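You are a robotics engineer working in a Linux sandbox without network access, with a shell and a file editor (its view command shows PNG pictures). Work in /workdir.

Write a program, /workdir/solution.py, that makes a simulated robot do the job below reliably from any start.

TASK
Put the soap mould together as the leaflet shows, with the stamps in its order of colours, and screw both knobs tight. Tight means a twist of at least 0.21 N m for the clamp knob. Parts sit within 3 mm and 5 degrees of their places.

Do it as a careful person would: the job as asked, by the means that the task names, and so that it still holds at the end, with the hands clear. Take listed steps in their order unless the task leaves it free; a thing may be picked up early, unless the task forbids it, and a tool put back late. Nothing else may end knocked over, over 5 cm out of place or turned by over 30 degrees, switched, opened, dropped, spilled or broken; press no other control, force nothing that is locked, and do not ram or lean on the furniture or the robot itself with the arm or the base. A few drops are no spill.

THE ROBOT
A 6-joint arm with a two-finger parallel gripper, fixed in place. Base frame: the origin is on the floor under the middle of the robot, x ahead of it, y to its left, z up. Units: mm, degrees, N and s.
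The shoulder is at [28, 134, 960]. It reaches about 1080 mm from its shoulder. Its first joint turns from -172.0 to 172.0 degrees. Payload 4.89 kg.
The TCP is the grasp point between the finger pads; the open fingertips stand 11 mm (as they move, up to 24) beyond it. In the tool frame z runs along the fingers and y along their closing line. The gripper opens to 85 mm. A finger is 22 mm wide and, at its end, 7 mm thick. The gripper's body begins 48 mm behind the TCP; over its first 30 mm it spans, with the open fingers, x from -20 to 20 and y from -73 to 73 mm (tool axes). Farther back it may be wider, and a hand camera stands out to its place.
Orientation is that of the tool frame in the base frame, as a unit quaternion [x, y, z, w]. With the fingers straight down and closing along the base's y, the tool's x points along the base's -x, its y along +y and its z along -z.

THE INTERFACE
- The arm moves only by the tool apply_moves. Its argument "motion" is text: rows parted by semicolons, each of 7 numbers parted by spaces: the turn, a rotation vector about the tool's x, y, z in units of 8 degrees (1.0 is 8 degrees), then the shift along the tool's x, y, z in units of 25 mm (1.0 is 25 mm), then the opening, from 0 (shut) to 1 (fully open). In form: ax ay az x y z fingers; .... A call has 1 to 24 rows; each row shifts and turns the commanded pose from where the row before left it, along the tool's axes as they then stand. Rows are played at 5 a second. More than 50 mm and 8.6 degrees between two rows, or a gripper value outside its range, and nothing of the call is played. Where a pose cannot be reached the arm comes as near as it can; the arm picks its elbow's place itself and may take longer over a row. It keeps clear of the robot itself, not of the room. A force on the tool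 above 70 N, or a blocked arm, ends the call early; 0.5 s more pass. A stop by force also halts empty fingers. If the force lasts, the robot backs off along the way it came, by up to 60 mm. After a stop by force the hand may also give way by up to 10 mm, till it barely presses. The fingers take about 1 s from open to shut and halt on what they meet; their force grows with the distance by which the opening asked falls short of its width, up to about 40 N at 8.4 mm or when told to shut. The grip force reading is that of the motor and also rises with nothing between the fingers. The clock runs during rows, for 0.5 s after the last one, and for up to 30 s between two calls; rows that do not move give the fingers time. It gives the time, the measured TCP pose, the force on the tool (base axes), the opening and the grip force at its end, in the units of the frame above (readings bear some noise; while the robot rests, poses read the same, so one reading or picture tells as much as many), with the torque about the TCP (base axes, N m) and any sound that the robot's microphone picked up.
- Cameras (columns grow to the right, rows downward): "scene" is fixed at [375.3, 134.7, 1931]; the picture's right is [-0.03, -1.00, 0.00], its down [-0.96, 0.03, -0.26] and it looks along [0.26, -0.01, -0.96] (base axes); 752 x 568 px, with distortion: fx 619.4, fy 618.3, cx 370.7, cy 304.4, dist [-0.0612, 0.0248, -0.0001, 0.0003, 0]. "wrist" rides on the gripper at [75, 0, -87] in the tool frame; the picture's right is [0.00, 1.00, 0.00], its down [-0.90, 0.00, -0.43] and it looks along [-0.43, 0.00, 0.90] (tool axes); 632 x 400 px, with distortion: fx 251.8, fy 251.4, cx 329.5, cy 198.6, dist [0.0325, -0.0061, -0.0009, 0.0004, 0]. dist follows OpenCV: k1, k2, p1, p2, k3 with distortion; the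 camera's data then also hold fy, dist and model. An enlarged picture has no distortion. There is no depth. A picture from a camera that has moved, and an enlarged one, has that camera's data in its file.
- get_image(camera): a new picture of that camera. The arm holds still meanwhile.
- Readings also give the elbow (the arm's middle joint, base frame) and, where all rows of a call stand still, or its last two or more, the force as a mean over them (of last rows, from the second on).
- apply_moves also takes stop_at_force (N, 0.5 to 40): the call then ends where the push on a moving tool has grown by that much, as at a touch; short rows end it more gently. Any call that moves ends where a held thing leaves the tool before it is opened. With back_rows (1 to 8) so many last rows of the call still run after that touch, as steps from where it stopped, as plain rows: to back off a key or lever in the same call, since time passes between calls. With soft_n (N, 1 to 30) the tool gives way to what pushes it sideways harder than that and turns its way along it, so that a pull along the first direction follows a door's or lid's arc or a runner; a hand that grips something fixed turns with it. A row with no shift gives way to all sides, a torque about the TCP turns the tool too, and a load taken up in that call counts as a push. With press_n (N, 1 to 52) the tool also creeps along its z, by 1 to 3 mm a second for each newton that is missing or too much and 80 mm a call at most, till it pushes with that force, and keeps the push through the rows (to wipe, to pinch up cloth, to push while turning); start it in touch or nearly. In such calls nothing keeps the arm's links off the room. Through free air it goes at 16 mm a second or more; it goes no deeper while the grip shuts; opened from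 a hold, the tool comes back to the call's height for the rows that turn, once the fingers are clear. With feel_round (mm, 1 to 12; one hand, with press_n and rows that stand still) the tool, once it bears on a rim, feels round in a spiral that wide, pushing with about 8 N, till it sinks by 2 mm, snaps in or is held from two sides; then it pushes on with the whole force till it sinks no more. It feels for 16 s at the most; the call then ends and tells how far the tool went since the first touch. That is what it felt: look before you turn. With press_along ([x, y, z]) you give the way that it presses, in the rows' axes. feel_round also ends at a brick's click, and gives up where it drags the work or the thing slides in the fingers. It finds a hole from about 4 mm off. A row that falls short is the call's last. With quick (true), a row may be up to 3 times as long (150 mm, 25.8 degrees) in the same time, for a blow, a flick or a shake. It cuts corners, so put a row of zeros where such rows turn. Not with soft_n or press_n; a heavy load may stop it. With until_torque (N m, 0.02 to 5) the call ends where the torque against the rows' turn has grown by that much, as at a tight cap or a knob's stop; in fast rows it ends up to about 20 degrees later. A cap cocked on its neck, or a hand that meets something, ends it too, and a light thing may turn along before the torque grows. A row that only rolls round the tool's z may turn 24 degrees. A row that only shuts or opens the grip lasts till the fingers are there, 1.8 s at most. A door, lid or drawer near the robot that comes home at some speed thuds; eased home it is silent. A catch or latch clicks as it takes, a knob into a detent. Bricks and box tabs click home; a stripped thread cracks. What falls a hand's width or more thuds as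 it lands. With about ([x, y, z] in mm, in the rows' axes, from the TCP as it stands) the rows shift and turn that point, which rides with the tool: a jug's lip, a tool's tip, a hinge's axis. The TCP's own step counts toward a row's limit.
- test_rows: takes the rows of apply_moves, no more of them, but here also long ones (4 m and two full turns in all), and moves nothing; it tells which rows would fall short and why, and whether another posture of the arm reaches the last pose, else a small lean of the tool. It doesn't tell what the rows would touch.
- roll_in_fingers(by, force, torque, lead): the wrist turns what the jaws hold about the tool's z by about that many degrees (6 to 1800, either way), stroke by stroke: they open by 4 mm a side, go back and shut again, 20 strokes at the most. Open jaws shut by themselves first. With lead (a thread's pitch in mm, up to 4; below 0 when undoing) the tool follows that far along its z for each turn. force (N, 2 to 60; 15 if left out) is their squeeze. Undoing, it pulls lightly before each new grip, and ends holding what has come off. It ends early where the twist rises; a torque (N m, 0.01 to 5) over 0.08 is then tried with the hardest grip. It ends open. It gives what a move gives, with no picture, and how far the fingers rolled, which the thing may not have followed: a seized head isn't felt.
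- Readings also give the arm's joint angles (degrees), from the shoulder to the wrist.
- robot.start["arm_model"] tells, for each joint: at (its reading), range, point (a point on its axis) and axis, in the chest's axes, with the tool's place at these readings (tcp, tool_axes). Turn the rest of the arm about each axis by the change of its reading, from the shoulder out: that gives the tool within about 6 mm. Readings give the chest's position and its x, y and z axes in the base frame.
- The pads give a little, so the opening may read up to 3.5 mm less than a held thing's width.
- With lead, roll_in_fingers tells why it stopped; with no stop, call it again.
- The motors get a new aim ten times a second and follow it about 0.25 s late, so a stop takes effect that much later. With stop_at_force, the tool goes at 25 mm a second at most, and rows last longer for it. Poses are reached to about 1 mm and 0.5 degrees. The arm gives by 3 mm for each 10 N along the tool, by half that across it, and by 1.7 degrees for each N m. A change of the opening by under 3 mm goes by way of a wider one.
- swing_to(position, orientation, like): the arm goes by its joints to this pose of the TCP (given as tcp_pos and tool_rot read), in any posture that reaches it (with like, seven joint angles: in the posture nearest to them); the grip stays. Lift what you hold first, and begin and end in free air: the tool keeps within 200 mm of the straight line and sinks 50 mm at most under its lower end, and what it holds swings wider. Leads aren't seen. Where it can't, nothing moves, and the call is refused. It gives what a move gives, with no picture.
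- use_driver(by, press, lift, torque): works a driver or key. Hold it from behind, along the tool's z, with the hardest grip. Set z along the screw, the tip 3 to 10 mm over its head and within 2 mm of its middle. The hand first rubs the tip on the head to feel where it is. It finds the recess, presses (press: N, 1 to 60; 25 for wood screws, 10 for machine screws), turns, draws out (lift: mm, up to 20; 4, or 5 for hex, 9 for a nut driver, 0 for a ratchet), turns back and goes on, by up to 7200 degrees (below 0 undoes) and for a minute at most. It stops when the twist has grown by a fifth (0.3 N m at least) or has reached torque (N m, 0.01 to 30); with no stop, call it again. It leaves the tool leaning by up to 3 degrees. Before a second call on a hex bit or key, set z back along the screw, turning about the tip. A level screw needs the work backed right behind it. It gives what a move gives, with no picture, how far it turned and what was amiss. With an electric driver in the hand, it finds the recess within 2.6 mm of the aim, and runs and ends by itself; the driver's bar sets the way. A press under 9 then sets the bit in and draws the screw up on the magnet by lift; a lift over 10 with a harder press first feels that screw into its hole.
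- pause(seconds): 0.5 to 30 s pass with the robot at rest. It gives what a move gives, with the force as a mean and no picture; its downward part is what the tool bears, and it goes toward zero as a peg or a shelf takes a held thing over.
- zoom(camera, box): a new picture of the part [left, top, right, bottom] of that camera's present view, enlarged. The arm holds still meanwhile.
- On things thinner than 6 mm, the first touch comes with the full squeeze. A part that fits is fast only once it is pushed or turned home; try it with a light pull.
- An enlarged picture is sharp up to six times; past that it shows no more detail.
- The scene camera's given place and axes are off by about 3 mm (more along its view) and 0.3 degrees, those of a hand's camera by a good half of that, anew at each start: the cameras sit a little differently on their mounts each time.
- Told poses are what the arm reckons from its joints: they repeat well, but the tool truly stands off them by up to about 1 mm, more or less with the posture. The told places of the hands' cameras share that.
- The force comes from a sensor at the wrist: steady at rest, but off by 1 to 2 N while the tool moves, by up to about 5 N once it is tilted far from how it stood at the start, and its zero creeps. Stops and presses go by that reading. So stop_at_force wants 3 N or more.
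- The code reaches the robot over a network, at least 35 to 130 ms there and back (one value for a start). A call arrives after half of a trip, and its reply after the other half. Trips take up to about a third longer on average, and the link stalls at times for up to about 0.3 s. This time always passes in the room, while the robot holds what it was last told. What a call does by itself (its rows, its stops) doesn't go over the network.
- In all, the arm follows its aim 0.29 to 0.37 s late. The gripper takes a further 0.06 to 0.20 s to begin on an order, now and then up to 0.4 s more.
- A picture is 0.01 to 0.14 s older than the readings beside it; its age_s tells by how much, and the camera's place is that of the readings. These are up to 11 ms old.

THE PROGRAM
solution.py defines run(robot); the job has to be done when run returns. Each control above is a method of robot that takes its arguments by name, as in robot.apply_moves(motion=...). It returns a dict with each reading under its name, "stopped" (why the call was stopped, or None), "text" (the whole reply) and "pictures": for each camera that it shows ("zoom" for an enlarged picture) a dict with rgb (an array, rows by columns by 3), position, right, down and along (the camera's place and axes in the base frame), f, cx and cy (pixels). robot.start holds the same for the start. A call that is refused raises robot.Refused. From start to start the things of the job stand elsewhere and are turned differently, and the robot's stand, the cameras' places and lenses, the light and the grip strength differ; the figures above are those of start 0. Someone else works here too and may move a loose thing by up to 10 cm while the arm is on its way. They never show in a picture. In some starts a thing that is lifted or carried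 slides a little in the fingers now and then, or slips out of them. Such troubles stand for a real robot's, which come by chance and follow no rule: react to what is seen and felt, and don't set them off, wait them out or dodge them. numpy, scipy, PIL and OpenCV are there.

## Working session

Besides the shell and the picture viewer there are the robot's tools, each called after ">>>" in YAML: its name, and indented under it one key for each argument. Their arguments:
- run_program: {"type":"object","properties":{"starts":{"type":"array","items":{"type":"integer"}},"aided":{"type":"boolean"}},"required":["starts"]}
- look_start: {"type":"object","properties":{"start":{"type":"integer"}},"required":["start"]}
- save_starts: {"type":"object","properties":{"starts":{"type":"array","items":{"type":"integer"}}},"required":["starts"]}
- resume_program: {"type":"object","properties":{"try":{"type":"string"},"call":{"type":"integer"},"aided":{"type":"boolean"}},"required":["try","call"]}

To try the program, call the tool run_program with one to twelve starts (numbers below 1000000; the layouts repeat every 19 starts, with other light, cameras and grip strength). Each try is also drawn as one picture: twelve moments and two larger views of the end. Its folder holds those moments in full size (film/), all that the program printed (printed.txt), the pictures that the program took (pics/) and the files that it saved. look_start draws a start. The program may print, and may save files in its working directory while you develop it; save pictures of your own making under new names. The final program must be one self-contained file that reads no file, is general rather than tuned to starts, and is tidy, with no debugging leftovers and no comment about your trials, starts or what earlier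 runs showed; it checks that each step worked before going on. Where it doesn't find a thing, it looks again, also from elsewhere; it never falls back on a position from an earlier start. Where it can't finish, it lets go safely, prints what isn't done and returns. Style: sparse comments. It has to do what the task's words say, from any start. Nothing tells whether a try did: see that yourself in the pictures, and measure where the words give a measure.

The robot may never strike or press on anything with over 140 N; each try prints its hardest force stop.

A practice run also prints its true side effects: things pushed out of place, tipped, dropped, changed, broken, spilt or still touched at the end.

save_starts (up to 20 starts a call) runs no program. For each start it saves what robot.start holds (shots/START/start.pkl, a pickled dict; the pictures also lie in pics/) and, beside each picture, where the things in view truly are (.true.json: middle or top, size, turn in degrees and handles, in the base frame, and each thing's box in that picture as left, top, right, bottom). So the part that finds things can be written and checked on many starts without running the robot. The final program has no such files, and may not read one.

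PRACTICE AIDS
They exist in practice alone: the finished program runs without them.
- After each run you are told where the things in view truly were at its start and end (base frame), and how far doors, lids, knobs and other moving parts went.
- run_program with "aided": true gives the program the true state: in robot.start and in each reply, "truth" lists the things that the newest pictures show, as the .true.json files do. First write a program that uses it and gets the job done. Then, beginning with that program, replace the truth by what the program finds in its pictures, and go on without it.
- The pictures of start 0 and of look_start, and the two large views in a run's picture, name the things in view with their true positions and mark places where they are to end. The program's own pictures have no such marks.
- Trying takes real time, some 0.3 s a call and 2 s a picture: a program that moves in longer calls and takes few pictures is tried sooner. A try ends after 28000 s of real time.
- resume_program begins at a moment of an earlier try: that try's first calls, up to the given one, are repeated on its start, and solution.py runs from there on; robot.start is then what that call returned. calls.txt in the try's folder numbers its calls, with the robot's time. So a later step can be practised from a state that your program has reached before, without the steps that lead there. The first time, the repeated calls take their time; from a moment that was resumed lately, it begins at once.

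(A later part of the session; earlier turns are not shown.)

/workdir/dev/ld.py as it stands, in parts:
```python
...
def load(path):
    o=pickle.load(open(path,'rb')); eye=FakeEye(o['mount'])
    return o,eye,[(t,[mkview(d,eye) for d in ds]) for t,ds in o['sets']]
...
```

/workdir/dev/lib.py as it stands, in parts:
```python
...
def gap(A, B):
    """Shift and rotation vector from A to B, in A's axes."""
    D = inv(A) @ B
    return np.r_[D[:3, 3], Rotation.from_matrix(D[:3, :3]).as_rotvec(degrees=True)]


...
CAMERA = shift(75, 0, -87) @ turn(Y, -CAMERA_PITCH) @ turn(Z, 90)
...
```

```bash
cd /workdir; cat src/g_plan.py
```

```text
# ---------------------------------------------------------------- grips and moves

APPROACH = 32.0
DEPTHS = {SIDE: 18, END: 16, LONG: 16, SHORT: 16, KNOB: 15}
ASIDE = {END: 27, LONG: 28, SHORT: 30}  # off the middle, to keep clear of the studs and the crossings


class Grip:
    """hold is the part's pose in the tool's frame; play is how much wider than the part the fingers open.

    A fitting grip may put the part in its place. A shallow one pinches the rim that stands above the mat.
    """

    def __init__(self, hold, width, play, cost=0.0, fitting=True, shallow=False):
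        self.hold, self.width, self.play = hold, width, play
        self.cost, self.fitting, self.shallow = cost, fitting, shallow


@functools.lru_cache(None)
def grips_of(shape):
    aside = ASIDE.get(shape, 0)
    steepest = 0 if shape is KNOB else 30 if shape.disc else 15
    ways = [(Y, sign * Z, DEPTHS.get(shape, 9.5)) for sign in (-1, 1)]
    offsets = [0]
    if not shape.disc:
        ways += [(Z, sign * Y, min(shape.size[1] - 1.8, 16)) for sign in (-1, 1)]
        ways += [(-closing, entry, depth) for closing, entry, depth in ways]
        offsets = {0} | {sign * (aside + more) for sign in (-1, 1) for more in (0, 18, 36)}
    grips = []
    for (closing, entry, depth), offset, pitch, share in itertools.product(
            ways, offsets, (0, 14, -14, 28, -28, 37, -37, 45, -45, 53, -53), (1, 0.8)):
        width, thickness = np.abs([closing, entry]) @ shape.size
        fitting = bool(entry[2] < 0 and abs(pitch) <= steepest)
        depth = share * (depth + 7 * (abs(pitch) > 20 and thickness > 30))
        lean = np.radians(pitch)
        tool = (pose(np.array([np.cross(closing, entry), closing, entry]).T, 0)
                @ shift(offset + 11 * np.cos(lean) * np.clip(pitch / 45, -1, 1), 0, depth - thickness / 2 - 11 * abs(np.sin(lean)))
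                @ turn(Y, pitch) @ shift(z=-tip_length(width)))
        cost = abs(pitch) / 10 + 6 * (1 - share) + abs(abs(offset) - aside * fitting) / 12 + 0.3 * (offset > 0)
        for play, dearer in ((14, 0), (7, 2.5)):
            if all((shape.solid.distance(carry(tool, points)) - radii).min() > 2
                   for points, radii in hand_balls(round(width + play))[1:]):
                grips.append(Grip(inv(tool), width, play, cost + dearer, fitting))
        if closing[2] and pitch == offset == 0 and share == 1 and shape.size[1] > MAT - TABLE + 2:
            tool = tool @ shift(z=shape.size[1] - (MAT - TABLE) - depth)
            grips.append(Grip(inv(tool), width, 7, 15, False, True))
    return sorted(grips, key=lambda grip: grip.cost)


def tipped(place, seat, x, y, z, roll, pitch):
    """A board's pose at its slot's mouth, shifted and tipped over its leading corner by shares of the full angles."""
    corner = place.shape.size * (0.5, 0.5, -0.5)
    tip = turn(Y, pitch * place.tipping[1]) @ turn(X, -roll * place.tipping[0])
    return seat @ shift(x, y, z + place.mouth) @ about(corner, tip)


class Move:
    """Take the part as it lies at start with this grip, and leave it at end."""

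    def __init__(self, cost, start, grip, end, final):
        self.cost, self.start, self.grip, self.end, self.final = cost, start, grip, end, final


class Planner:
    """Finds a way to take a part to its place, putting it down in between where one grip will not do."""

    def __init__(self, bench, part, place):
        self.bench, self.part, self.shape, self.place = bench, part, part.shape, place
        self.obstacles = Obstacles(bench.solids(part))
        self.seat = functools.lru_cache(None)(self.best_seat)
        self.skews = (0,)  # leans of the pads against a part that is too far off for a square grip

    def crowding(self, T, grip):
        """The cost of taking or leaving the part at T with this grip."""
        tool, opening = T @ inv(grip.hold), grip.width + grip.play
        if tool[2, 2] > -0.5 or not (self.bench.arm.reaches(tool) and self.bench.arm.reaches(raised(tool, 50))):
            return np.inf
        if min(self.bench.room(tool, self.obstacles, width) for width in (opening, grip.width)) < 1.2 - 3 * grip.shallow:
            return np.inf
        least = min(self.bench.room(tool @ shift(z=-back), self.obstacles, opening) for back in (8, 20, APPROACH))
        if least < 1.2:
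            return np.inf
        return 0.6 * max(0, 8 - least) + (self.bench.arm.posture(tool)[0] / 130) ** 2 + angle(tool[:3, 2], -Z) / 40

    def best_start(self, T, grip):
        if self.shape.disc and self.shape is not KNOB and abs(T[2, 2]) < 0.99:
            T = T @ turn(Z, bearing(T[2, :2]))
        pads = carry(inv(grip.hold), 12 * Z)
        skews = self.skews if T is self.part.T else (0,)
        starts = [(abs(skew) / 3, T @ twin @ about(pads, turn(X, skew))) for twin in self.shape.twins for skew in skews]
        return min(((cost + self.crowding(start, grip), start) for cost, start in starts), key=lambda pair: pair[0])

    def best_seat(self, grip):
        place, found = self.place, [(np.inf, None)]
        for twin in self.shape.twins:
            seat = self.bench.mould @ place.T @ twin
            cost = self.crowding(seat, Grip(grip.hold, grip.width, min(grip.play, 10)))
            above = [raised(seat, place.mouth + 40)] + ([tipped(place, seat, -2, -2, -2, 1, 1)] if place.tipping else [])
            if cost < np.inf and all(self.bench.room(T @ inv(grip.hold), self.obstacles, grip.width) > 1.5 for T in above):
                found.append((cost, seat))
        return min(found, key=lambda pair: pair[0])

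    def direct(self, T):
        best = Move(np.inf, None, None, None, True)
        for grip in grips_of(self.shape):
            if grip.cost > best.cost - 0.5:
                break
            if grip.fitting:
                cost, start = self.best_start(T, grip)
                if grip.cost + cost < best.cost and grip.cost + cost + self.seat(grip)[0] < best.cost:
                    best = Move(grip.cost + cost + self.seat(grip)[0], start, grip, self.seat(grip)[1], True)
        return best

    def spots(self):
        """Free spots on the mat and the table, the roomiest and handiest first."""
        bench = self.bench
        grid = np.array([(x, y, 0) for x in range(-200, 200, 30) for y in range(-580, 600, 30)], float)
        grid[:, 2] = [floor_at(point) for point in grid]
        points = carry(bench.frame, grid)
        room = np.min([solid.distance(points) for solid in self.obstacles.solids[2:]], axis=0)
        reach = np.linalg.norm((points - bench.arm.origin)[:, :2], axis=1)
        merit = np.minimum(room, 130) - 0.2 * np.abs(reach - 660) - 0.05 * np.linalg.norm(points - self.part.T[:3, 3], axis=1)
        spots = []
        for index in np.argsort(-merit):
            if room[index] > 30 and all(np.linalg.norm(points[index] - old) > 70 for old in spots):
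                spots.append(points[index])
        return spots[:10]

    def rests(self, stances):
        """Poses with the part standing free in one of these stances."""
        skin, others = self.shape.solid.skin(12), Obstacles(self.obstacles.solids[2:])
        for spot, yaw, stance in itertools.product(self.spots, range(0, 360, 45), stances):
            T = shift(*spot) @ turn(Z, yaw) @ shift(z=np.abs(stance[2, :3]) @ self.shape.size / 2) @ stance
            floors = {floor_at(corner) for corner in self.bench.local(carry(T, Solid(np.eye(4), self.shape.size / 2 + 8).skin(400)))}
            if len(floors) == 1 and self.bench.local(carry(T, skin))[:, 0].min() > TABLE_X[0] + 20 and others.room(carry(T, skin)) > 15:
                yield T

    def parking(self, grip):
        """Where to put down a part that is held in this way."""
        stances = [np.eye(4), turn(X, 90), turn(X, -90), turn(X, 180), turn(Y, 90), turn(Y, -90)]
        for stance in stances:
            if (stance @ inv(grip.hold))[2, 2] < -0.5:
                for T in self.rests([stance]):
                    if self.crowding(T, grip) < np.inf:
                        return T
        raise Trouble("there is nowhere to put the %s down" % self.shape.name)

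    def staged(self, T, stages, choices=8):
        """The best first move of a way that leads through these stages, each a list of stances."""
        if not stages:
            return self.direct(T) if self.place else Move(0, None, None, None, True)
        start = functools.lru_cache(None)(lambda grip: self.best_start(T, grip))
        found, dead_ends = [], 0
        for rest in self.rests(stages[0]):
            for grip in grips_of(self.shape):
                if (rest @ inv(grip.hold))[2, 2] < -0.5 and start(grip)[0] < np.inf and self.crowding(rest, grip) < np.inf:
                    cost = grip.cost + start(grip)[0] + self.crowding(rest, grip) + self.staged(rest, stages[1:], 1).cost
                    if cost < np.inf:
                        found.append(Move(cost, start(grip)[1], grip, rest, False))
                    dead_ends += cost == np.inf
                    break
            if len(found) >= choices or dead_ends >= 2 * choices:
                break
        return min(found + [Move(np.inf, None, None, None, False)], key=lambda move: move.cost)

    def next_move(self):
        """None if there is no way. Without a place, the move only takes the part out of the way."""
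        T, up = self.part.T, upward(self.part.T)
        upright, on_end = [np.eye(4)], [turn(Y, 90), turn(Y, -90)]
        as_it_is = [turn(X, 90 * np.sign(T[2, 1]) if up == 1 else 180)]
        if max((T @ twin)[2, 2] for twin in self.shape.twins) > 0.6:
            ways = [[], [upright]]
        elif up == 0 or self.shape.disc and up == 1:
            ways = [[upright]]
        else:
            ways = [[on_end, upright], [as_it_is, on_end, upright]]
        ways = ways if self.place else [ways[-1][:1]]
        for self.skews, stages in [((0,), stages) for stages in ways] + [((-18, -10, 10, 18), ways[-1])]:
            move = self.staged(T, stages)
            if move.cost < np.inf:
                return move
        return None
```

```bash
cd /workdir; cat src/h_job.py
```

```text
# ---------------------------------------------------------------- looking

class Scout:
    """Takes the camera round the bench and keeps the bench's list of parts true."""
    STATIONS = ((-170, 0), (-170, 380), (40, 380), (40, 0), (40, -380), (-170, -380))

    def __init__(self, arm, eye, bench):
        self.arm, self.eye, self.bench = arm, eye, bench
        self.white = self.order = None

    def aim_camera(self, place, heading, pitch):
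        """Takes the camera to a place in the mould's frame, or as near to it as there is room."""
        bench = self.bench
        obstacles = Obstacles(bench.solids())
        place, home = carry(bench.frame, place), np.array([520, bench.frame[1, 3], place[2] + bench.frame[2, 3]])
        for share in np.linspace(0, 1, 31):
            T = downward((0, 0, 0), heading + bearing(bench.frame[:3, 0]), pitch - 45 * share * (pitch > 0))
            T = shift(*(place + share * (home - place) - carry(T, CAMERA[:3, 3]))) @ T
            if bench.room(T, obstacles, self.arm.opening) > 22:
                return bench.go(T)
        raise Trouble("there is no clear place to look from")

    def panoramas(self, spots, height):
        stations = []
        for x, y in spots:
            self.aim_camera((x, y, height), 180, 10)
            stations.append(self.eye.panorama())
        return stations

    def find_mould(self):
        for place in ((580, 220, 1200), (680, 220, 1150), (500, 50, 1150), (500, 400, 1150)):
            self.bench.go(downward(place, 180, 5))
            T = find_base(self.eye.panorama())
            if T is not None:
                return self.bench.set_mould(T)
        raise Trouble("the base is not to be seen")

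    def calibrate(self, views):
        """Views of the base from several sides give both its pose and the camera's seat on the hand."""
        slack = (5, 5, 3, 0.3, 0.3, 2)
        T, _ = fit(BASE, self.bench.mould, views[:2], (), slack, 5, (3, 2, 1))
        T, backing = fit(BASE, T, views, (), slack, 0, (4, 3, 2, 1.2, 0.7, 0.5, 0.5), self.eye)
        if backing < 0.6:
            raise Trouble("the base does not look as it should")
        self.bench.set_mould(T)

    def read_leaflet(self):
        frame = self.bench.frame
        for place in ((-90, 0, 400), (-130, -80, 380), (-130, 80, 380), (-40, 0, 430)):
            self.aim_camera(place, 180, -28)
            room = [(x, y, z) for x, z in ((120, TABLE), (370, 240)) for y in (-300, 300)]
            T = find_leaflet(self.eye.shoot(carry(frame, room), 1)[0], frame)
            if T is not None:
                self.bench.set_leaflet(T)
                plan = read_plan(self.eye.shoot(carry(T, [(x, y, 0) for x in (0, 210) for y in (-50, -150)]), 1)[0], T)
                if plan:
                    self.white, self.order = plan
                    return
        raise Trouble("the leaflet cannot be read")

    def first_look(self):
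        self.find_mould()
        views = []
        for place, heading, pitch in (((-110, 0, 290), 180, 0), ((-40, 110, 250), 115, 0), ((-60, 0, 230), 180, 12),
                                      ((-40, -110, 250), 255, 0), ((-190, 0, 260), 180, -12)):
            self.aim_camera(place, heading, pitch)
            views += self.eye.shoot(carry(self.bench.mould, BASE.edges[:, :3]), 2.2)
        self.calibrate(views)
        self.read_leaflet()
        stations = self.panoramas(self.STATIONS, 450)
        self.calibrate(views + sum(stations, []))
        take_stock(stations, self.bench, (-290, 330), (-665, 665), self.white, (MAT, TABLE))
        self.search()

    def search(self, around=None):
        """Looks for missing parts, first round a point if one is given, then all over the table."""
        bench, heights = self.bench, (MAT, TABLE, 0, 12, WALL_TOP)
        if around is not None and any(map(bench.missing, KIT)):
            x, y, _ = bench.local(around)
            stations = self.panoramas(((x - 60, y - 100), (x - 150, y), (x - 60, y + 100)), 340)
            take_stock(stations, bench, (max(x - 260, -330), x + 260), (y - 270, y + 270), self.white, heights)
        if any(map(bench.missing, KIT)):
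            stations = self.panoramas(np.add(self.STATIONS, np.random.uniform(-50, 50, 2)), 430)
            take_stock(stations, bench, (-330, 400), (-665, 665), self.white, heights)

    def sighting(self, part, views=None):
        """The part in the given views, or from where the hand is."""
        if views is None:
            views = self.eye.shoot(part.solid.skin(25), 2)
        return Sighting(part.shape, views, self.bench.solids(part), self.white)

    def inspect(self, part):
        """Measures a part from close by. If it is no longer there, it is searched for."""
        bench, shape, views = self.bench, part.shape, []
        lower = 25 if upward(part.T) == 0 else 0
        for lean, around in ((30 + lower, 35), (14 + lower, -60)):
            bench.go(bench.vantage(part.T[:3, 3], 190 + shape.size[0] / 4, lean, around))
            views += self.sighting(part).views
        T, sureness = self.sighting(part, views).recognise(part.T, 4)
        if sureness < 0.66:
            bench.forget(part)
            raise Trouble("a %s is not where it was" % shape.name)
        part.T = T

    def measure_hold(self):
        """Sees how the held part sits in the fingers."""
        bench, part = self.bench, self.bench.held
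        part.T = self.arm.T @ bench.hold
        sighting = self.sighting(part)
        if not sighting.views:
            raise Trouble("the held part is out of sight")
        hold, sureness = sighting.held(bench.hold)
        if sureness < 0.6:
            raise Trouble("the %s does not sit in the fingers as it should" % part.shape.name)
        bench.hold = hold


# ---------------------------------------------------------------- handling

# Steps of a board's leading corner at the slot's mouth: shares of the start's offsets along and across, more
# millimetres along and across, height, and shares of the roll and pitch.
TIP_IN = ((1, 1, 0, 0, 6, 1, 1), (1, 1, 0, 0, 1, 1, 1), (1, 1, 0, 0, -2, 1, 1), (1, 1, 0, 0, -2.5, 1, 1),
          (0, 1, 0, 0, -2.5, 1, 1), (0, 1, 1, 0, -2.5, 1, 1), (0, 1, 1, 0, -2.5, 1, 0.5), (0, 1, 1, 0, -2.5, 1, 0),
          (0, 1, 1, 0, -3, 1, 0), (0, 0, 1, 0, -3.5, 1, 0), (0, 0, 1, 1.2, -3.5, 1, 0), (0, 0, 1, 1.2, -3.5, 1, 0),
          (0, 0, 1, 1.2, -3.5, 0.66, 0), (0, 0, 1, 1.2, -3.5, 0.33, 0), (0, 0, 1, 1.2, -3.5, 0, 0),
          (0, 0, 1, 1, -4, -0.1, 0), (0, 0, 0, 0, -5, 0, 0), (0, 0, 0, 0, -7, 0, 0), (0, 0, 0, 0, -7, 0, 0))
THREAD_PITCH, THREAD_START, TIGHT = 1.25, 9.0, 0.35


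class Hand:
    """Picks parts up, puts them down and fits them."""

    def __init__(self, robot, arm, bench, scout):
        self.robot, self.arm, self.bench, self.scout = robot, arm, bench, scout
        self.grip = None

    def holding(self):
        return self.grip.width - min(4.5, 0.6 * self.grip.width) < self.arm.width < self.grip.width + 2.5

    def check_hold(self):
        if not self.holding():
            raise Trouble("the %s has left the fingers" % self.bench.held.shape.name)

    def pick(self, part, move):
        arm, bench, grip = self.arm, self.bench, move.grip
        if abs(arm.width - grip.width - grip.play) > 1.5:
            arm.set_fingers(grip.width + grip.play)
        tool = move.start @ inv(grip.hold)
        bench.go(tool @ shift(z=-APPROACH))
        T, sureness = self.scout.sighting(part).fit(part.T, np.r_[0.3 + 1.2 * (np.abs(part.T[2, :3]) < 0.7), 0.3, 0.3, 0.5])
        if sureness < 0.6 or apart(T, part.T)[0] > 3:
            raise Trouble("a %s is not where it was" % part.shape.name)
        tool, part.T = T @ inv(part.T) @ tool, T
        arm.settle(tool @ shift(z=4 - APPROACH), 0.5)
        before = arm.still()
        arm.move(tool @ shift(z=2 * grip.shallow), stride=4 if grip.shallow else 45, stop_at_force=8, rest=2)
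        push = (before - arm.force) @ tool[:3, 2]
        if gap(arm.T, tool)[2] > 2.5:
            raise Trouble("the fingers met something beside the %s" % part.shape.name)
        if push > 2:
            arm.aim = arm.T
            arm.move(arm.T @ shift(z=-0.2 * push - 0.6))
        arm.set_fingers(0)
        arm.still()
        self.grip = grip
        if not self.holding():
            raise Trouble("the fingers did not close on the %s" % part.shape.name)
        offset = gap(tool, arm.T)
        bench.held, bench.hold = part, shift(-offset[0], 0, -offset[2]) @ grip.hold
        lift = 25 + bench.mould[2, 3] + WALL_TOP * (np.abs(bench.local(T[:3, 3])[:2]) < BASE.size[:2] / 2).all() - T[2, 3]
        if not arm.move(raised(arm.aim, 12), raised(arm.aim, np.clip(lift, 25, 50)), stride=12, rest=1):
            raise Trouble("the %s did not come up" % part.shape.name)
        self.check_hold()
        self.scout.measure_hold()

    def present(self, T, height):
        """Takes the held part to some height over T, and gives the tool's pose for T as the part then sits."""
        bench = self.bench
        bench.go(raised(T, height) @ inv(bench.hold))
        self.check_hold()
        self.scout.measure_hold()
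        tool = T @ inv(bench.hold)
        if bench.room(tool, Obstacles(bench.solids()), self.grip.width + 4) < -2:
            raise Trouble("the %s has slid too far in the fingers" % bench.held.shape.name)
        return tool

    def let_go(self):
        arm, bench = self.arm, self.bench
        arm.aim = arm.T
        bench.held.T = arm.T @ bench.hold
        bench.held = None
        arm.set_fingers(self.grip.width + min(self.grip.play, 10))
        arm.move(arm.aim @ shift(z=-APPROACH - 10), stride=14, rest=1)

    def set_down(self, T):
        arm = self.arm
        tool = self.present(T, 25)
        arm.settle(raised(tool, 8), 1)
        arm.move(raised(tool, -1.5), stride=2.5, stop_at_force=5, rest=2)
        self.check_hold()
        self.let_go()

    def push_home(self, tool):
        """Lowers the held part, wiggling it where it catches. True if the tool gets down to this pose's height."""
        arm = self.arm
        for radius in (1.8, 2.8, None):
            arm.move(pose(tool[:3, :3], (*arm.aim[:2, 3], tool[2, 3] - 2.5)), stride=4, stop_at_force=10, rest=2)
            self.check_hold()
            height = arm.T[2, 3] - tool[2, 3]
            if height < 1.8 or not radius:
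                return height < 1.8
            middle = raised(tool, height - 2.5)
            circles = zip(np.linspace(0.8, radius, 18), np.arange(18) * np.pi / 3)
            arm.play([shift(r * np.cos(a), r * np.sin(a)) @ middle for r, a in circles] + [middle])

    def insert(self, place, seat):
        arm, bench = self.arm, self.bench
        for _ in range(3):
            tool = self.present(seat, place.mouth + (14 if place.shape.disc else 24))
            if place.shape is KNOB:
                level = swing(tool[:3, 2], -Z) @ tool
                tool = shift(*(seat[:3, 3] + THREAD_START * Z - (level @ bench.hold)[:3, 3])) @ level
            if place.tipping:
                along, across = place.tipping[2:]
                arm.travel(tipped(place, seat, -along, -across, 12, 1, 1) @ inv(bench.hold))
                arm.play([tipped(place, seat, x - a * along, y - b * across, z, roll, pitch) @ inv(bench.hold)
                          for a, b, x, y, z, roll, pitch in TIP_IN])
            else:
                arm.settle(raised(tool, place.mouth + 4 - THREAD_START * (place.shape is KNOB)))
            if self.push_home(tool):
                return self.screw(seat) if place.shape is KNOB else self.let_go()
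            arm.aim = arm.T
            arm.move(raised(arm.T, 4), raised(arm.T, place.mouth + 14 - arm.T[2, 3] + tool[2, 3]), stride=10)
        raise Trouble("the %s does not go in" % place.shape.name)

    def screw(self, seat):
        """Turns the held knob down its stud until the twist says that it is tight."""
        arm, bench = self.arm, self.bench
        knob, stopped = bench.held, None
        for _ in range(6):
            stopped = arm.read(self.robot.roll_in_fingers(by=900, force=25, torque=TIGHT, lead=THREAD_PITCH))["stopped"]
            if stopped:
                break
        knob.tight = "twist" in (stopped or "")
        self.let_go()
        knob.T = pose(seat[:3, :3], (*seat[:2, 3], knob.T[2, 3]))

    def recover(self):
        """Leaves the hand empty and clear after some trouble."""
        arm, bench = self.arm, self.bench
        arm.aim = arm.T
        arm.still()
        if bench.held and not self.holding():
            bench.held.T = arm.T @ bench.hold
            bench.forget(bench.held)
            bench.held = None
        if not bench.held:
            if arm.opening == 0:
                arm.set_fingers(arm.width + 12)
            if bench.room(arm.T, Obstacles(bench.solids()), arm.width) < 25:
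                arm.move(arm.T @ shift(z=-APPROACH), stride=14, stop_at_force=15)
            return
        arm.move(raised(arm.T, 45), stride=12, stop_at_force=25)
        self.set_down(Planner(bench, bench.held, None).parking(Grip(bench.hold, self.grip.width, 7, shallow=True)))


# ---------------------------------------------------------------- the job

class Job:
    def __init__(self, robot):
        self.arm = Arm(robot)
        self.bench = Bench(self.arm)
        self.scout = Scout(self.arm, Eye(robot, self.arm), self.bench)
        self.hand = Hand(robot, self.arm, self.bench, self.scout)
        self.left, self.last = None, None

    def seated(self, part, place):
        seat = self.bench.mould @ place.T
        if part.shape.disc:
            off, tilt = np.linalg.norm(part.T[:3, 3] - seat[:3, 3]), angle(part.T[:3, 2], seat[:3, 2])
        else:
            off, tilt = min((apart(part.T @ twin, seat) for twin in part.shape.twins), key=lambda pair: pair[1])
        return off < 2.4 and tilt < 4 and (part.tight or part.shape is not KNOB)

    def choose(self, place):
        bench = self.bench
        self.scout.search(bench.gone[-1].T[:3, 3] if bench.gone else None) if bench.missing(place.shape) else None
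        loose = [part for part in bench.parts if part.shape is place.shape and not part.fitted]
        if not loose:
            raise Trouble("no %s is to be seen" % place.shape.name)

        def rank(part):
            distance = np.linalg.norm(bench.local(part.T[:3, 3]) - place.T[:3, 3])
            return distance > 20, part.failures, part is not self.last, upward(part.T) != 2, distance

        return min(loose, key=rank)

    def make_room(self, part, place):
        """Puts aside the loose part that lies nearest to this one or to its place."""
        bench = self.bench
        points = np.vstack([part.solid.skin(10), place.shape.solid.moved(bench.mould @ place.T).skin(10)])
        others = [other for other in bench.parts if other is not part and not other.fitted]
        for other in sorted(others, key=lambda other: other.solid.distance(points).min()):
            if other.solid.distance(points).min() < 50:
                self.scout.inspect(other)
                move = Planner(bench, other, None).next_move()
                if move:
                    self.hand.pick(other, move)
                    return self.hand.set_down(move.end)

    def advance(self, place):
        """One grip toward filling the place. True once a part is seen to sit there."""
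        scout, hand = self.scout, self.hand
        part = self.last = self.choose(place)
        part.failures += 1
        self.arm.opening = place.shape.size[1] + 14
        scout.inspect(part)
        if not self.seated(part, place):
            move = Planner(self.bench, part, place).next_move()
            if not move:
                if part.failures > 1:
                    self.make_room(part, place)
                raise Trouble("there is no room to grip a %s" % place.shape.name)
            hand.pick(part, move)
            if not move.final:
                hand.set_down(move.end)
                part.failures -= 1
                return False
            hand.insert(place, move.end)
            part.T, sureness = scout.sighting(part).fit(part.T, (1.2, 1.2, 1.2, 1.5, 1.5, 1.5))
            if sureness < 0.7 or not self.seated(part, place):
                return False
        part.T, part.fitted = self.bench.mould @ place.T, True
        return True

    def fill(self, place):
        for _ in range(14):
            try:
                if self.bench.held:
                    self.hand.recover()
                if self.advance(place):
                    return
            except Trouble as trouble:
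                print("%s; trying again" % trouble)
                if not self.bench.held:
                    self.hand.recover()
        raise Trouble("the %s could not be fitted" % place.shape.name)

    def assemble(self):
        self.scout.first_look()
        self.left = places(self.scout.order)
        while self.left:
            self.fill(self.left[0])
            self.left.pop(0)

    def stand_clear(self):
        if self.bench.held:
            self.hand.recover()
        self.arm.opening = FULL_OPEN if self.bench.room(self.arm.T, Obstacles(self.bench.solids()), FULL_OPEN) > 5 else self.arm.opening
        self.bench.go(downward((450, 230, 1090), 180))


def run(robot):
    job = Job(robot)
    for stage in (job.assemble, job.stand_clear):
        try:
            stage()
        except (Trouble, robot.Refused) as trouble:
            print("Stopped: %s." % trouble)
    if job.left == []:
        print("The mould is together and both knobs are tight.")
    else:
        print("Not done: %s." % ("all parts" if job.left is None else ", ".join(place.shape.name for place in job.left)))
```

```bash
cd /workdir; cat dev/log.py dev/build.py dev/sg.py dev/ld.py dev/lg.sh dev/t4.py; cat dev/t8.py; free -m; nproc; du -sh runs
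```

```text
import pickle, os, time as _t, traceback
np.set_printoptions(precision=1, suppress=True, linewidth=200)
_S = {'n': 0, 'calls': 0}
def _log(*a):
    with open('log.txt', 'a') as f: print('%4d %6.1f' % (_S['calls'], _S['job'].arm.reply['clock']), *a, file=f)
def _p6(T):
    L = inv(_S['job'].bench.frame) @ T
    return np.r_[L[:3, 3], Rotation.from_matrix(L[:3, :3]).as_euler('xyz', degrees=True)]
def _keep(tag, sg, T0, T):
    _S['n'] += 1; eye = _S['job'].scout.eye
    d = dict(tag=tag, shape=sg.shape.name, T0=T0, T=T, white=sg.white, error=eye.error, mount=eye.mount, solids=[(s.T, s.half, s.disc) for s in sg.solids],
             views=[dict(rgb=cv2.imencode('.jpg', v.rgb, [1, 97, cv2.IMWRITE_JPEG_SAMPLING_FACTOR, cv2.IMWRITE_JPEG_SAMPLING_FACTOR_444])[1], told=v.told, f=v.f, centre=v.centre, opening=v.opening) for v in sg.views])
    with open('sights.pkl', 'ab') as f: pickle.dump(d, f)
    return _S['n'] - 1
def _wrap(cls, name, after):
    old = getattr(cls, name)
    def new(self, *a, **k):
        r = old(self, *a, **k); after(self, r, *a, **k); return r
    setattr(cls, name, new)
import sys as _sys
def _fit_after(sg, r, T, *a, **k):
    who = _sys._getframe(2).f_code.co_name
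    if who in ('pick', 'measure_hold', 'advance', 'check_place'): _log('  %s#%d' % (who, _keep(who, sg, T, r[0])), gap(T, r[0]), '%.2f' % r[1])
def _rec_after(sg, r, T, *a):
    who = _sys._getframe(2).f_code.co_name
    if who == 'inspect': _log('  inspect#%d' % _keep(who, sg, T, r[0]), sg.shape.name, _p6(r[0]), gap(T, r[0])[:3], '%.2f' % r[1])
    elif _S['job'].left: _log('  stock#%d' % _keep(who, sg, T, r[0]), sg.shape.name, _p6(r[0]), '%.2f' % r[1])
_wrap(Sighting, 'fit', _fit_after); _wrap(Sighting, 'recognise', _rec_after)
def _held_after(sg, r, hold):
    tool = sg.views[0].tool; D = r[0] @ inv(hold); d = np.r_[r[0][:3, 3] - hold[:3, 3], gap(np.eye(4), D)[3:]]
    _log('  hold#%d' % _keep('hold', sg, tool @ hold, tool @ r[0]), d, '%.2f' % r[1], 'w', _S['job'].arm.width, 'SLID' * bool(np.abs(d).max() > 1.8))
_wrap(Sighting, 'held', _held_after)
def _move_after(pl, m):
    if m is None: return _log('  plan none')
    _log('  plan', 'final' if m.final else 'stage', 'c%.1f' % m.cost, 'play', m.grip.play, 'tool', _p6(m.start @ inv(m.grip.hold)), '->', _p6(m.end @ inv(m.grip.hold)))
_wrap(Planner, 'next_move', _move_after)
_wrap(Hand, 'push_home', lambda h, r, tool: _log('  push', r, (h.arm.T - tool)[:3, 3], 'F', h.arm.force, 'w', h.arm.width))
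def _cal_after(s, r, v): _log('cal', s.bench.mould[:3, 3], np.round(gap(s.bench.frame, s.bench.mould)[3:], 2).tolist(), round(bearing(s.bench.mould[:3, 0]), 2), np.round(gap(np.eye(4), s.eye.error), 2).tolist())
_wrap(Scout, 'calibrate', _cal_after)
def _state():
    job = _S['job']; b = job.bench; e = job.scout.eye
    d = dict(mould=b.mould, leaflet=(b.leaflet.T, b.leaflet.half), parts=[(p.shape.name, p.T, p.fitted, p.tight) for p in b.parts], eye=(e.lens, e.size, e.error, e.mount, e.mounts),
             white=job.scout.white, order=job.scout.order, done=20 - len(job.left), opening=job.arm.opening, aim=job.arm.aim, origin=job.arm.origin)
    pickle.dump(d, open('state%02d.pkl' % d['done'], 'wb'))
_fill = Job.fill
def _fill2(job, place):
    _state(); _log('PLACE', 20 - len(job.left), place.shape.name); _fill(job, place)
Job.fill = _fill2
_init = Trouble.__init__
def _tr(self, *a): _init(self, *a); _log('TROUBLE', *a)
Trouble.__init__ = _tr
class _Robot:
    def __init__(s, r): s.r = r; s.start = r.start; s.Refused = r.Refused
    def __getattr__(s, name):
        def call(**k):
            r = getattr(s.r, name)(**k); _S['calls'] += 1
            odd = {q: v for q, v in r.items() if v and ('sound' in q or 'hear' in q or q == 'stopped' or 'reach' in q)}
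            f = np.linalg.norm(r.get('contact_force', [0]))
            if odd or f > 15: _log('    ', name, odd, 'F', r.get('contact_force'), 'w', r.get('gripper_width'), r.get('gripper_force'), 'z', r.get('tcp_pos', [0, 0, 0])[2], *([r['text'].replace('\n', ' ')[-150:]] if name == 'roll_in_fingers' and odd else []))
            return r
        return call
_jinit = Job.__init__
def _ji(job, robot):
    if RESUME:
        d = pickle.load(open(RESUME, 'rb')); robot.start = dict(robot.start); robot.start['pictures'] = {'wrist': d['eye'][0]}
        robot.start['arm_model'] = {'point': [d['origin'] - robot.start['chest position']]}
    _jinit(job, robot); _S['job'] = job
    if RESUME:
        SH = {s.name: s for s in KIT}; b = job.bench; e = job.scout.eye
        b.leaflet = Solid(*d['leaflet']); b.set_mould(d['mould']); e.lens, e.size, e.error, e.mount, e.mounts = d['eye']
        for n, T, fitted, tight in d['parts']: p = Part(SH[n], T); p.fitted, p.tight = fitted, tight; b.parts.append(p)
        job.scout.white, job.scout.order, job.arm.opening, job.arm.aim = d['white'], d['order'], d['opening'], d['aim']
        Scout.first_look = lambda s: None
        globals()['places'] = lambda order, old=places: [old(order)[i] for i in (ONLY or range(d['done'], 20))]
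Job.__init__ = _ji
RESUME = ONLY = None
_run = run
def run(robot):
    try: _run(_Robot(robot))
    except Exception: traceback.print_exc(limit=-4); _log(traceback.format_exc())
import sys,glob
src=''.join(open(f).read() for f in sorted(glob.glob('/workdir/src/*.py')))
open('/workdir/dev/lib.py','w').write(src)
for h in sys.argv[1:]: src+='\n\n'+open('/workdir/dev/'+h+'.py').read()
open('/workdir/solution.py','w').write(src.rstrip()+'\n')
compile(src,'solution','exec')
from ld import *
SH={s.name:s for s in KIT}
def sights(run):
    out=[]
    with open(glob.glob('/workdir/runs/%s*/sights.pkl'%run)[0],'rb') as f:
        while True:
            try: out.append(pickle.load(f))
            except EOFError: return out
def sighting(d):
    eye=FakeEye(d['mount']); eye.error=d['error']
    return Sighting(SH[d['shape']],[mkview(v,eye) for v in d['views']],[Solid(*s) for s in d['solids']],d['white'])
def show(run,ns,name='s',cols=2,k=1,marks=True):
    S=sights(run); ims=[]
    for n in ns:
        d=S[n]; sg=sighting(d)
        for v in sg.views:
            im=draw(v,[(sg.shape,d['T'])] if marks else [],sg.solids,k); cv2.putText(im,'#%d %s'%(n,d['tag']),(5,15),0,.5,(255,0,0)); ims.append(im)
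    vw.sheet(ims,name,cols)
if __name__=='__main__':
    show(sys.argv[1],[int(a) for a in sys.argv[2].split(',')],cols=int(sys.argv[3]) if len(sys.argv)>3 else 2,marks=len(sys.argv)<5)
import sys,pickle,cv2,numpy as np,json,glob,time
sys.path.insert(0,'/workdir/dev')
from lib import *
import vw
np.set_printoptions(precision=2,suppress=True,linewidth=170)
class FakeEye:
    def __init__(s,mount): s.error=np.eye(4); s.mount=mount
def mkview(d,eye):
    v=View.__new__(View); v.eye=eye; v.opening=d['opening']; v.rgb=cv2.imdecode(d['rgb'],1); v.told=d['told']; v.f=d['f']; v.centre=d['centre']; v.levels={}
    return v
def load(path):
    o=pickle.load(open(path,'rb')); eye=FakeEye(o['mount'])
    return o,eye,[(t,[mkview(d,eye) for d in ds]) for t,ds in o['sets']]
def draw(view,items,solids=(),k=2):
    im=cv2.resize(view.rgb,None,fx=k,fy=k,interpolation=cv2.INTER_CUBIC)
    for shape,T in items:
        for tr in traces_of(shape,T,[view],solids):
            for u in view.project(carry(T,tr.edges[:,:3])):
                cv2.circle(im,tuple(np.round((u*k+(k-1)/2)*16).astype(int)),16,(255,0,255),-1,cv2.LINE_AA,4)
    return im
def p6(T): return np.r_[T[:3,3],Rotation.from_matrix(T[:3,:3]).as_euler('xyz',degrees=True)]
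def surv(s):
    o,eye,sets=load(glob.glob('/workdir/runs/01[78]_start%d/survey.pkl'%s)[0]); o['M'],eye.error=pickle.load(open('/workdir/dev/cal.pkl','rb'))[s]
    o['F']=shift(*o['M'][:3,3])@turn(Z,bearing(o['M'][:3,0]))
    return o,{k:[v for t,v in sets if t==k] for k in ('cal','leaflet','survey')}
#!/bin/bash
# usage: lg.sh RUN [from-pattern] [to-pattern]
sed -n "/${2:-.}/,${3:+/$3/}${3:-$}p" /dev/null 2>/dev/null
f=$(ls -d /workdir/runs/$1* | head -1)/log.txt
awk -v a="${2:-.}" -v b="${3:-NEVERMATCH}" '$0~a{p=1} p&&$0~b{exit} p' $f | sed 's/{.stopped.: "stopped in row \([0-9]*\): the force on the tool changed[^}]*}/row\1/; s/  */ /g' | cut -c1-${W:-190}
from ld import *
import lib
W=pickle.load(open('dev/leaf.pkl','rb'))
lib.DEBUG='-v' in sys.argv
for s in [int(a) for a in sys.argv[1:] if a!='-v']:
    o,d=surv(s); F=o['F']; t=time.time()
    b=Bench(None); b.set_mould(o['M']); b.set_leaflet(W[s][0])
    take_stock(d["survey"],b,(-290,330),(-665,665),W[s][1],(MAT,TABLE))
    errs=[]
    for tr in o['truth']:
        p=min(b.parts,key=lambda p:np.linalg.norm(p.T[:3,3]-tr['centre'])); e=p.T[:3,3]-tr['centre']
        tilt=angle(p.T[:3,2],Z); errs.append((e,tilt,tr,p))
    m=np.median([e[0] for e in errs],axis=0)
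    print(s,round(time.time()-t),'s missing',[(sh.name,b.missing(sh)) for sh in KIT if b.missing(sh)],'bias',m,[(tr['name'],(e-m).round(1).tolist(),round(tilt),tr['tilt']) for e,tilt,tr,p in errs if np.abs(e-m).max()>2 or min(abs(tilt-tr['tilt']),abs(180-tilt-tr['tilt']))>3 or (tilt>100 and p.shape not in (SIDE,END))],flush=True)
    pickle.dump([(p.shape.name,p.T) for p in b.parts],open('dev/stock%d.pkl'%s,'wb'))
from ld import *
W=pickle.load(open('dev/leaf.pkl','rb')); SH={sh.name:sh for sh in KIT}
t=time.time(); print({sh.name:len(grips_of(sh)) for sh in KIT},time.time()-t)
order=['pink','yellow','blue','green','blue','green','pink','yellow']
def desc(m):
    G=m.start@inv(m.grip.hold); E=m.end@inv(m.grip.hold)
    return '%s c%.1f lean%d/%d play%d'%('F' if m.final else 'stage%d'%upward(m.end),m.cost,angle(G[:3,2],-Z),angle(E[:3,2],-Z),m.grip.play)
for s in map(int,sys.argv[1:]):
    o,d=surv(s); arm=Arm.__new__(Arm); arm.origin=np.array([60,0,960.]); arm.opening=arm.width=48
    b=Bench(arm); b.set_mould(o['M']); b.set_leaflet(W[s][0]); b.parts=[Part(SH[n],T) for n,T in pickle.load(open('dev/stock%d.pkl'%s,'rb'))]
    out=[]; t0=time.time()
    for pl in places(order):
        c=[p for p in b.parts if p.shape is pl.shape and not p.fitted]
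        if not c: out.append('MISSING '+pl.shape.name); continue
        p=min(c,key=lambda p:(Planner(b,p,pl).next_move() or Move(1e9,0,0,0,0)).cost)
        for k in range(5):
            t=time.time(); m=Planner(b,p,pl).next_move()
            if m is None: out.append('NONE %s %s %.0fs'%(pl.shape.name,b.local(p.T[:3,3]).round(),time.time()-t)); p.T=b.mould@pl.T; break
            if m.cost>5 or not m.final or time.time()-t>3: out.append('%s %s %.0fs'%(pl.shape.name,desc(m),time.time()-t))
            p.T=m.end
            if m.final: break
        p.fitted=True
    print(s,round(time.time()-t0),' | '.join(out),flush=True)
               total        used        free      shared  buff/cache   available
Mem:            3984         365        3452          13         395        3618
Swap:              0           0           0
2
2.0G	runs
```

```bash
cd /workdir; cat start0/pics/000_wrist.json; echo; cat > dev/tmp.py <<'E'
from ld import *
for r in sorted(glob.glob('runs/021*/state00.pkl')):
    d=pickle.load(open(r,'rb')); lens,size,err,mount,mounts=d['eye']
    print(r[5:16],'err',gap(np.eye(4),err),'mount',gap(CAMERA,mount),'sum',gap(CAMERA,mount@err))
s=pickle.load(open(sorted(glob.glob('shots/*/start.pkl'))[0],'rb'))
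print({k:v for k,v in s.items() if k not in('pictures','arm_model','text','truth')})
print({k:v for k,v in s['pictures']['wrist'].items() if k!='rgb'})
E
./py dev/tmp.py
```

```text
{"position": [369.3, 230.2, 1172.9], "right": [0.0007, 1.0, -0.0007], "down": [0.9027, -0.0003, 0.4302], "along": [0.4302, -0.0009, -0.9027], "f": 251.8, "cx": 329.5, "cy": 198.6, "fy": 251.4, "dist": [0.0325, -0.0061, -0.0009, 0.0004, 0], "model": "radial", "age_s": 0.108}
021_start38 err [ 0.01  1.38  0.38  0.03 -0.23 -0.16] mount [ 1.22  0.28 -0.21  0.04 -0.05  0.01] sum [ 1.23  1.65  0.16  0.07 -0.28 -0.15]
021_start39 err [-1.07  0.86 -0.29  0.05 -0.03  0.05] mount [ 0.86  0.2  -0.25 -0.03 -0.01  0.03] sum [-0.21  1.06 -0.55  0.02 -0.05  0.08]
021_start45 err [ 0.47 -0.94 -1.65  0.   -0.07 -0.07] mount [-0.75  0.93  0.04  0.02 -0.09  0.04] sum [-0.28 -0.01 -1.61  0.02 -0.16 -0.03]
021_start46 err [-0.86 -1.24 -0.61  0.11 -0.06  0.22] mount [-1.37 -0.06 -0.47 -0.07  0.06 -0.06] sum [-2.23 -1.3  -1.08  0.03 -0.    0.16]
021_start47 err [ 0.1  -0.73  0.1   0.01 -0.07 -0.17] mount [ 0.74 -1.   -0.75  0.07  0.04  0.07] sum [ 0.85 -1.73 -0.65  0.08 -0.03 -0.1 ]
021_start49 err [ 0.29  0.95 -0.06  0.1   0.1   0.18] mount [-0.6   1.42  0.04  0.04  0.03  0.05] sum [-0.32  2.36 -0.03  0.14  0.13  0.23]
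{'stopped': None, 'clock': 0.0, 'tcp_pos': [444.1, 229.1, 1085.6], 'tool_rot': [0.0, 1.0, 0.0, 0.001], 'contact_force': [0.0, 0.0, 0.0], 'moment': [0.0, 0.0, 0.0], 'gripper_width': 85.1, 'gripper_force': 0.0, 'joint angles': [13.4, -8.4, 0.0, 106.1, 97.8, 90.0, 13.4], 'elbow': [-2.0, -8.2, 1379.9], 'chest position': [-0.1, 0.1, 959.9], 'chest axes': [[1.0, 0.0, 0.0], [0.0, 1.0, 0.0], [0.0, 0.0, 1.0]]}
{'position': array([ 369.3,  230.2, 1172.9]), 'right': array([ 0.,  1., -0.]), 'down': array([ 0.9 , -0.  ,  0.43]), 'along': array([ 0.43, -0.  , -0.9 ]), 'f': 251.8, 'cx': 329.5, 'cy': 198.6, 'fy': 251.4, 'dist': array([ 0.03, -0.01, -0.  ,  0.  ,  0.  ]), 'model': 'radial', 'age_s': 0.108}
```

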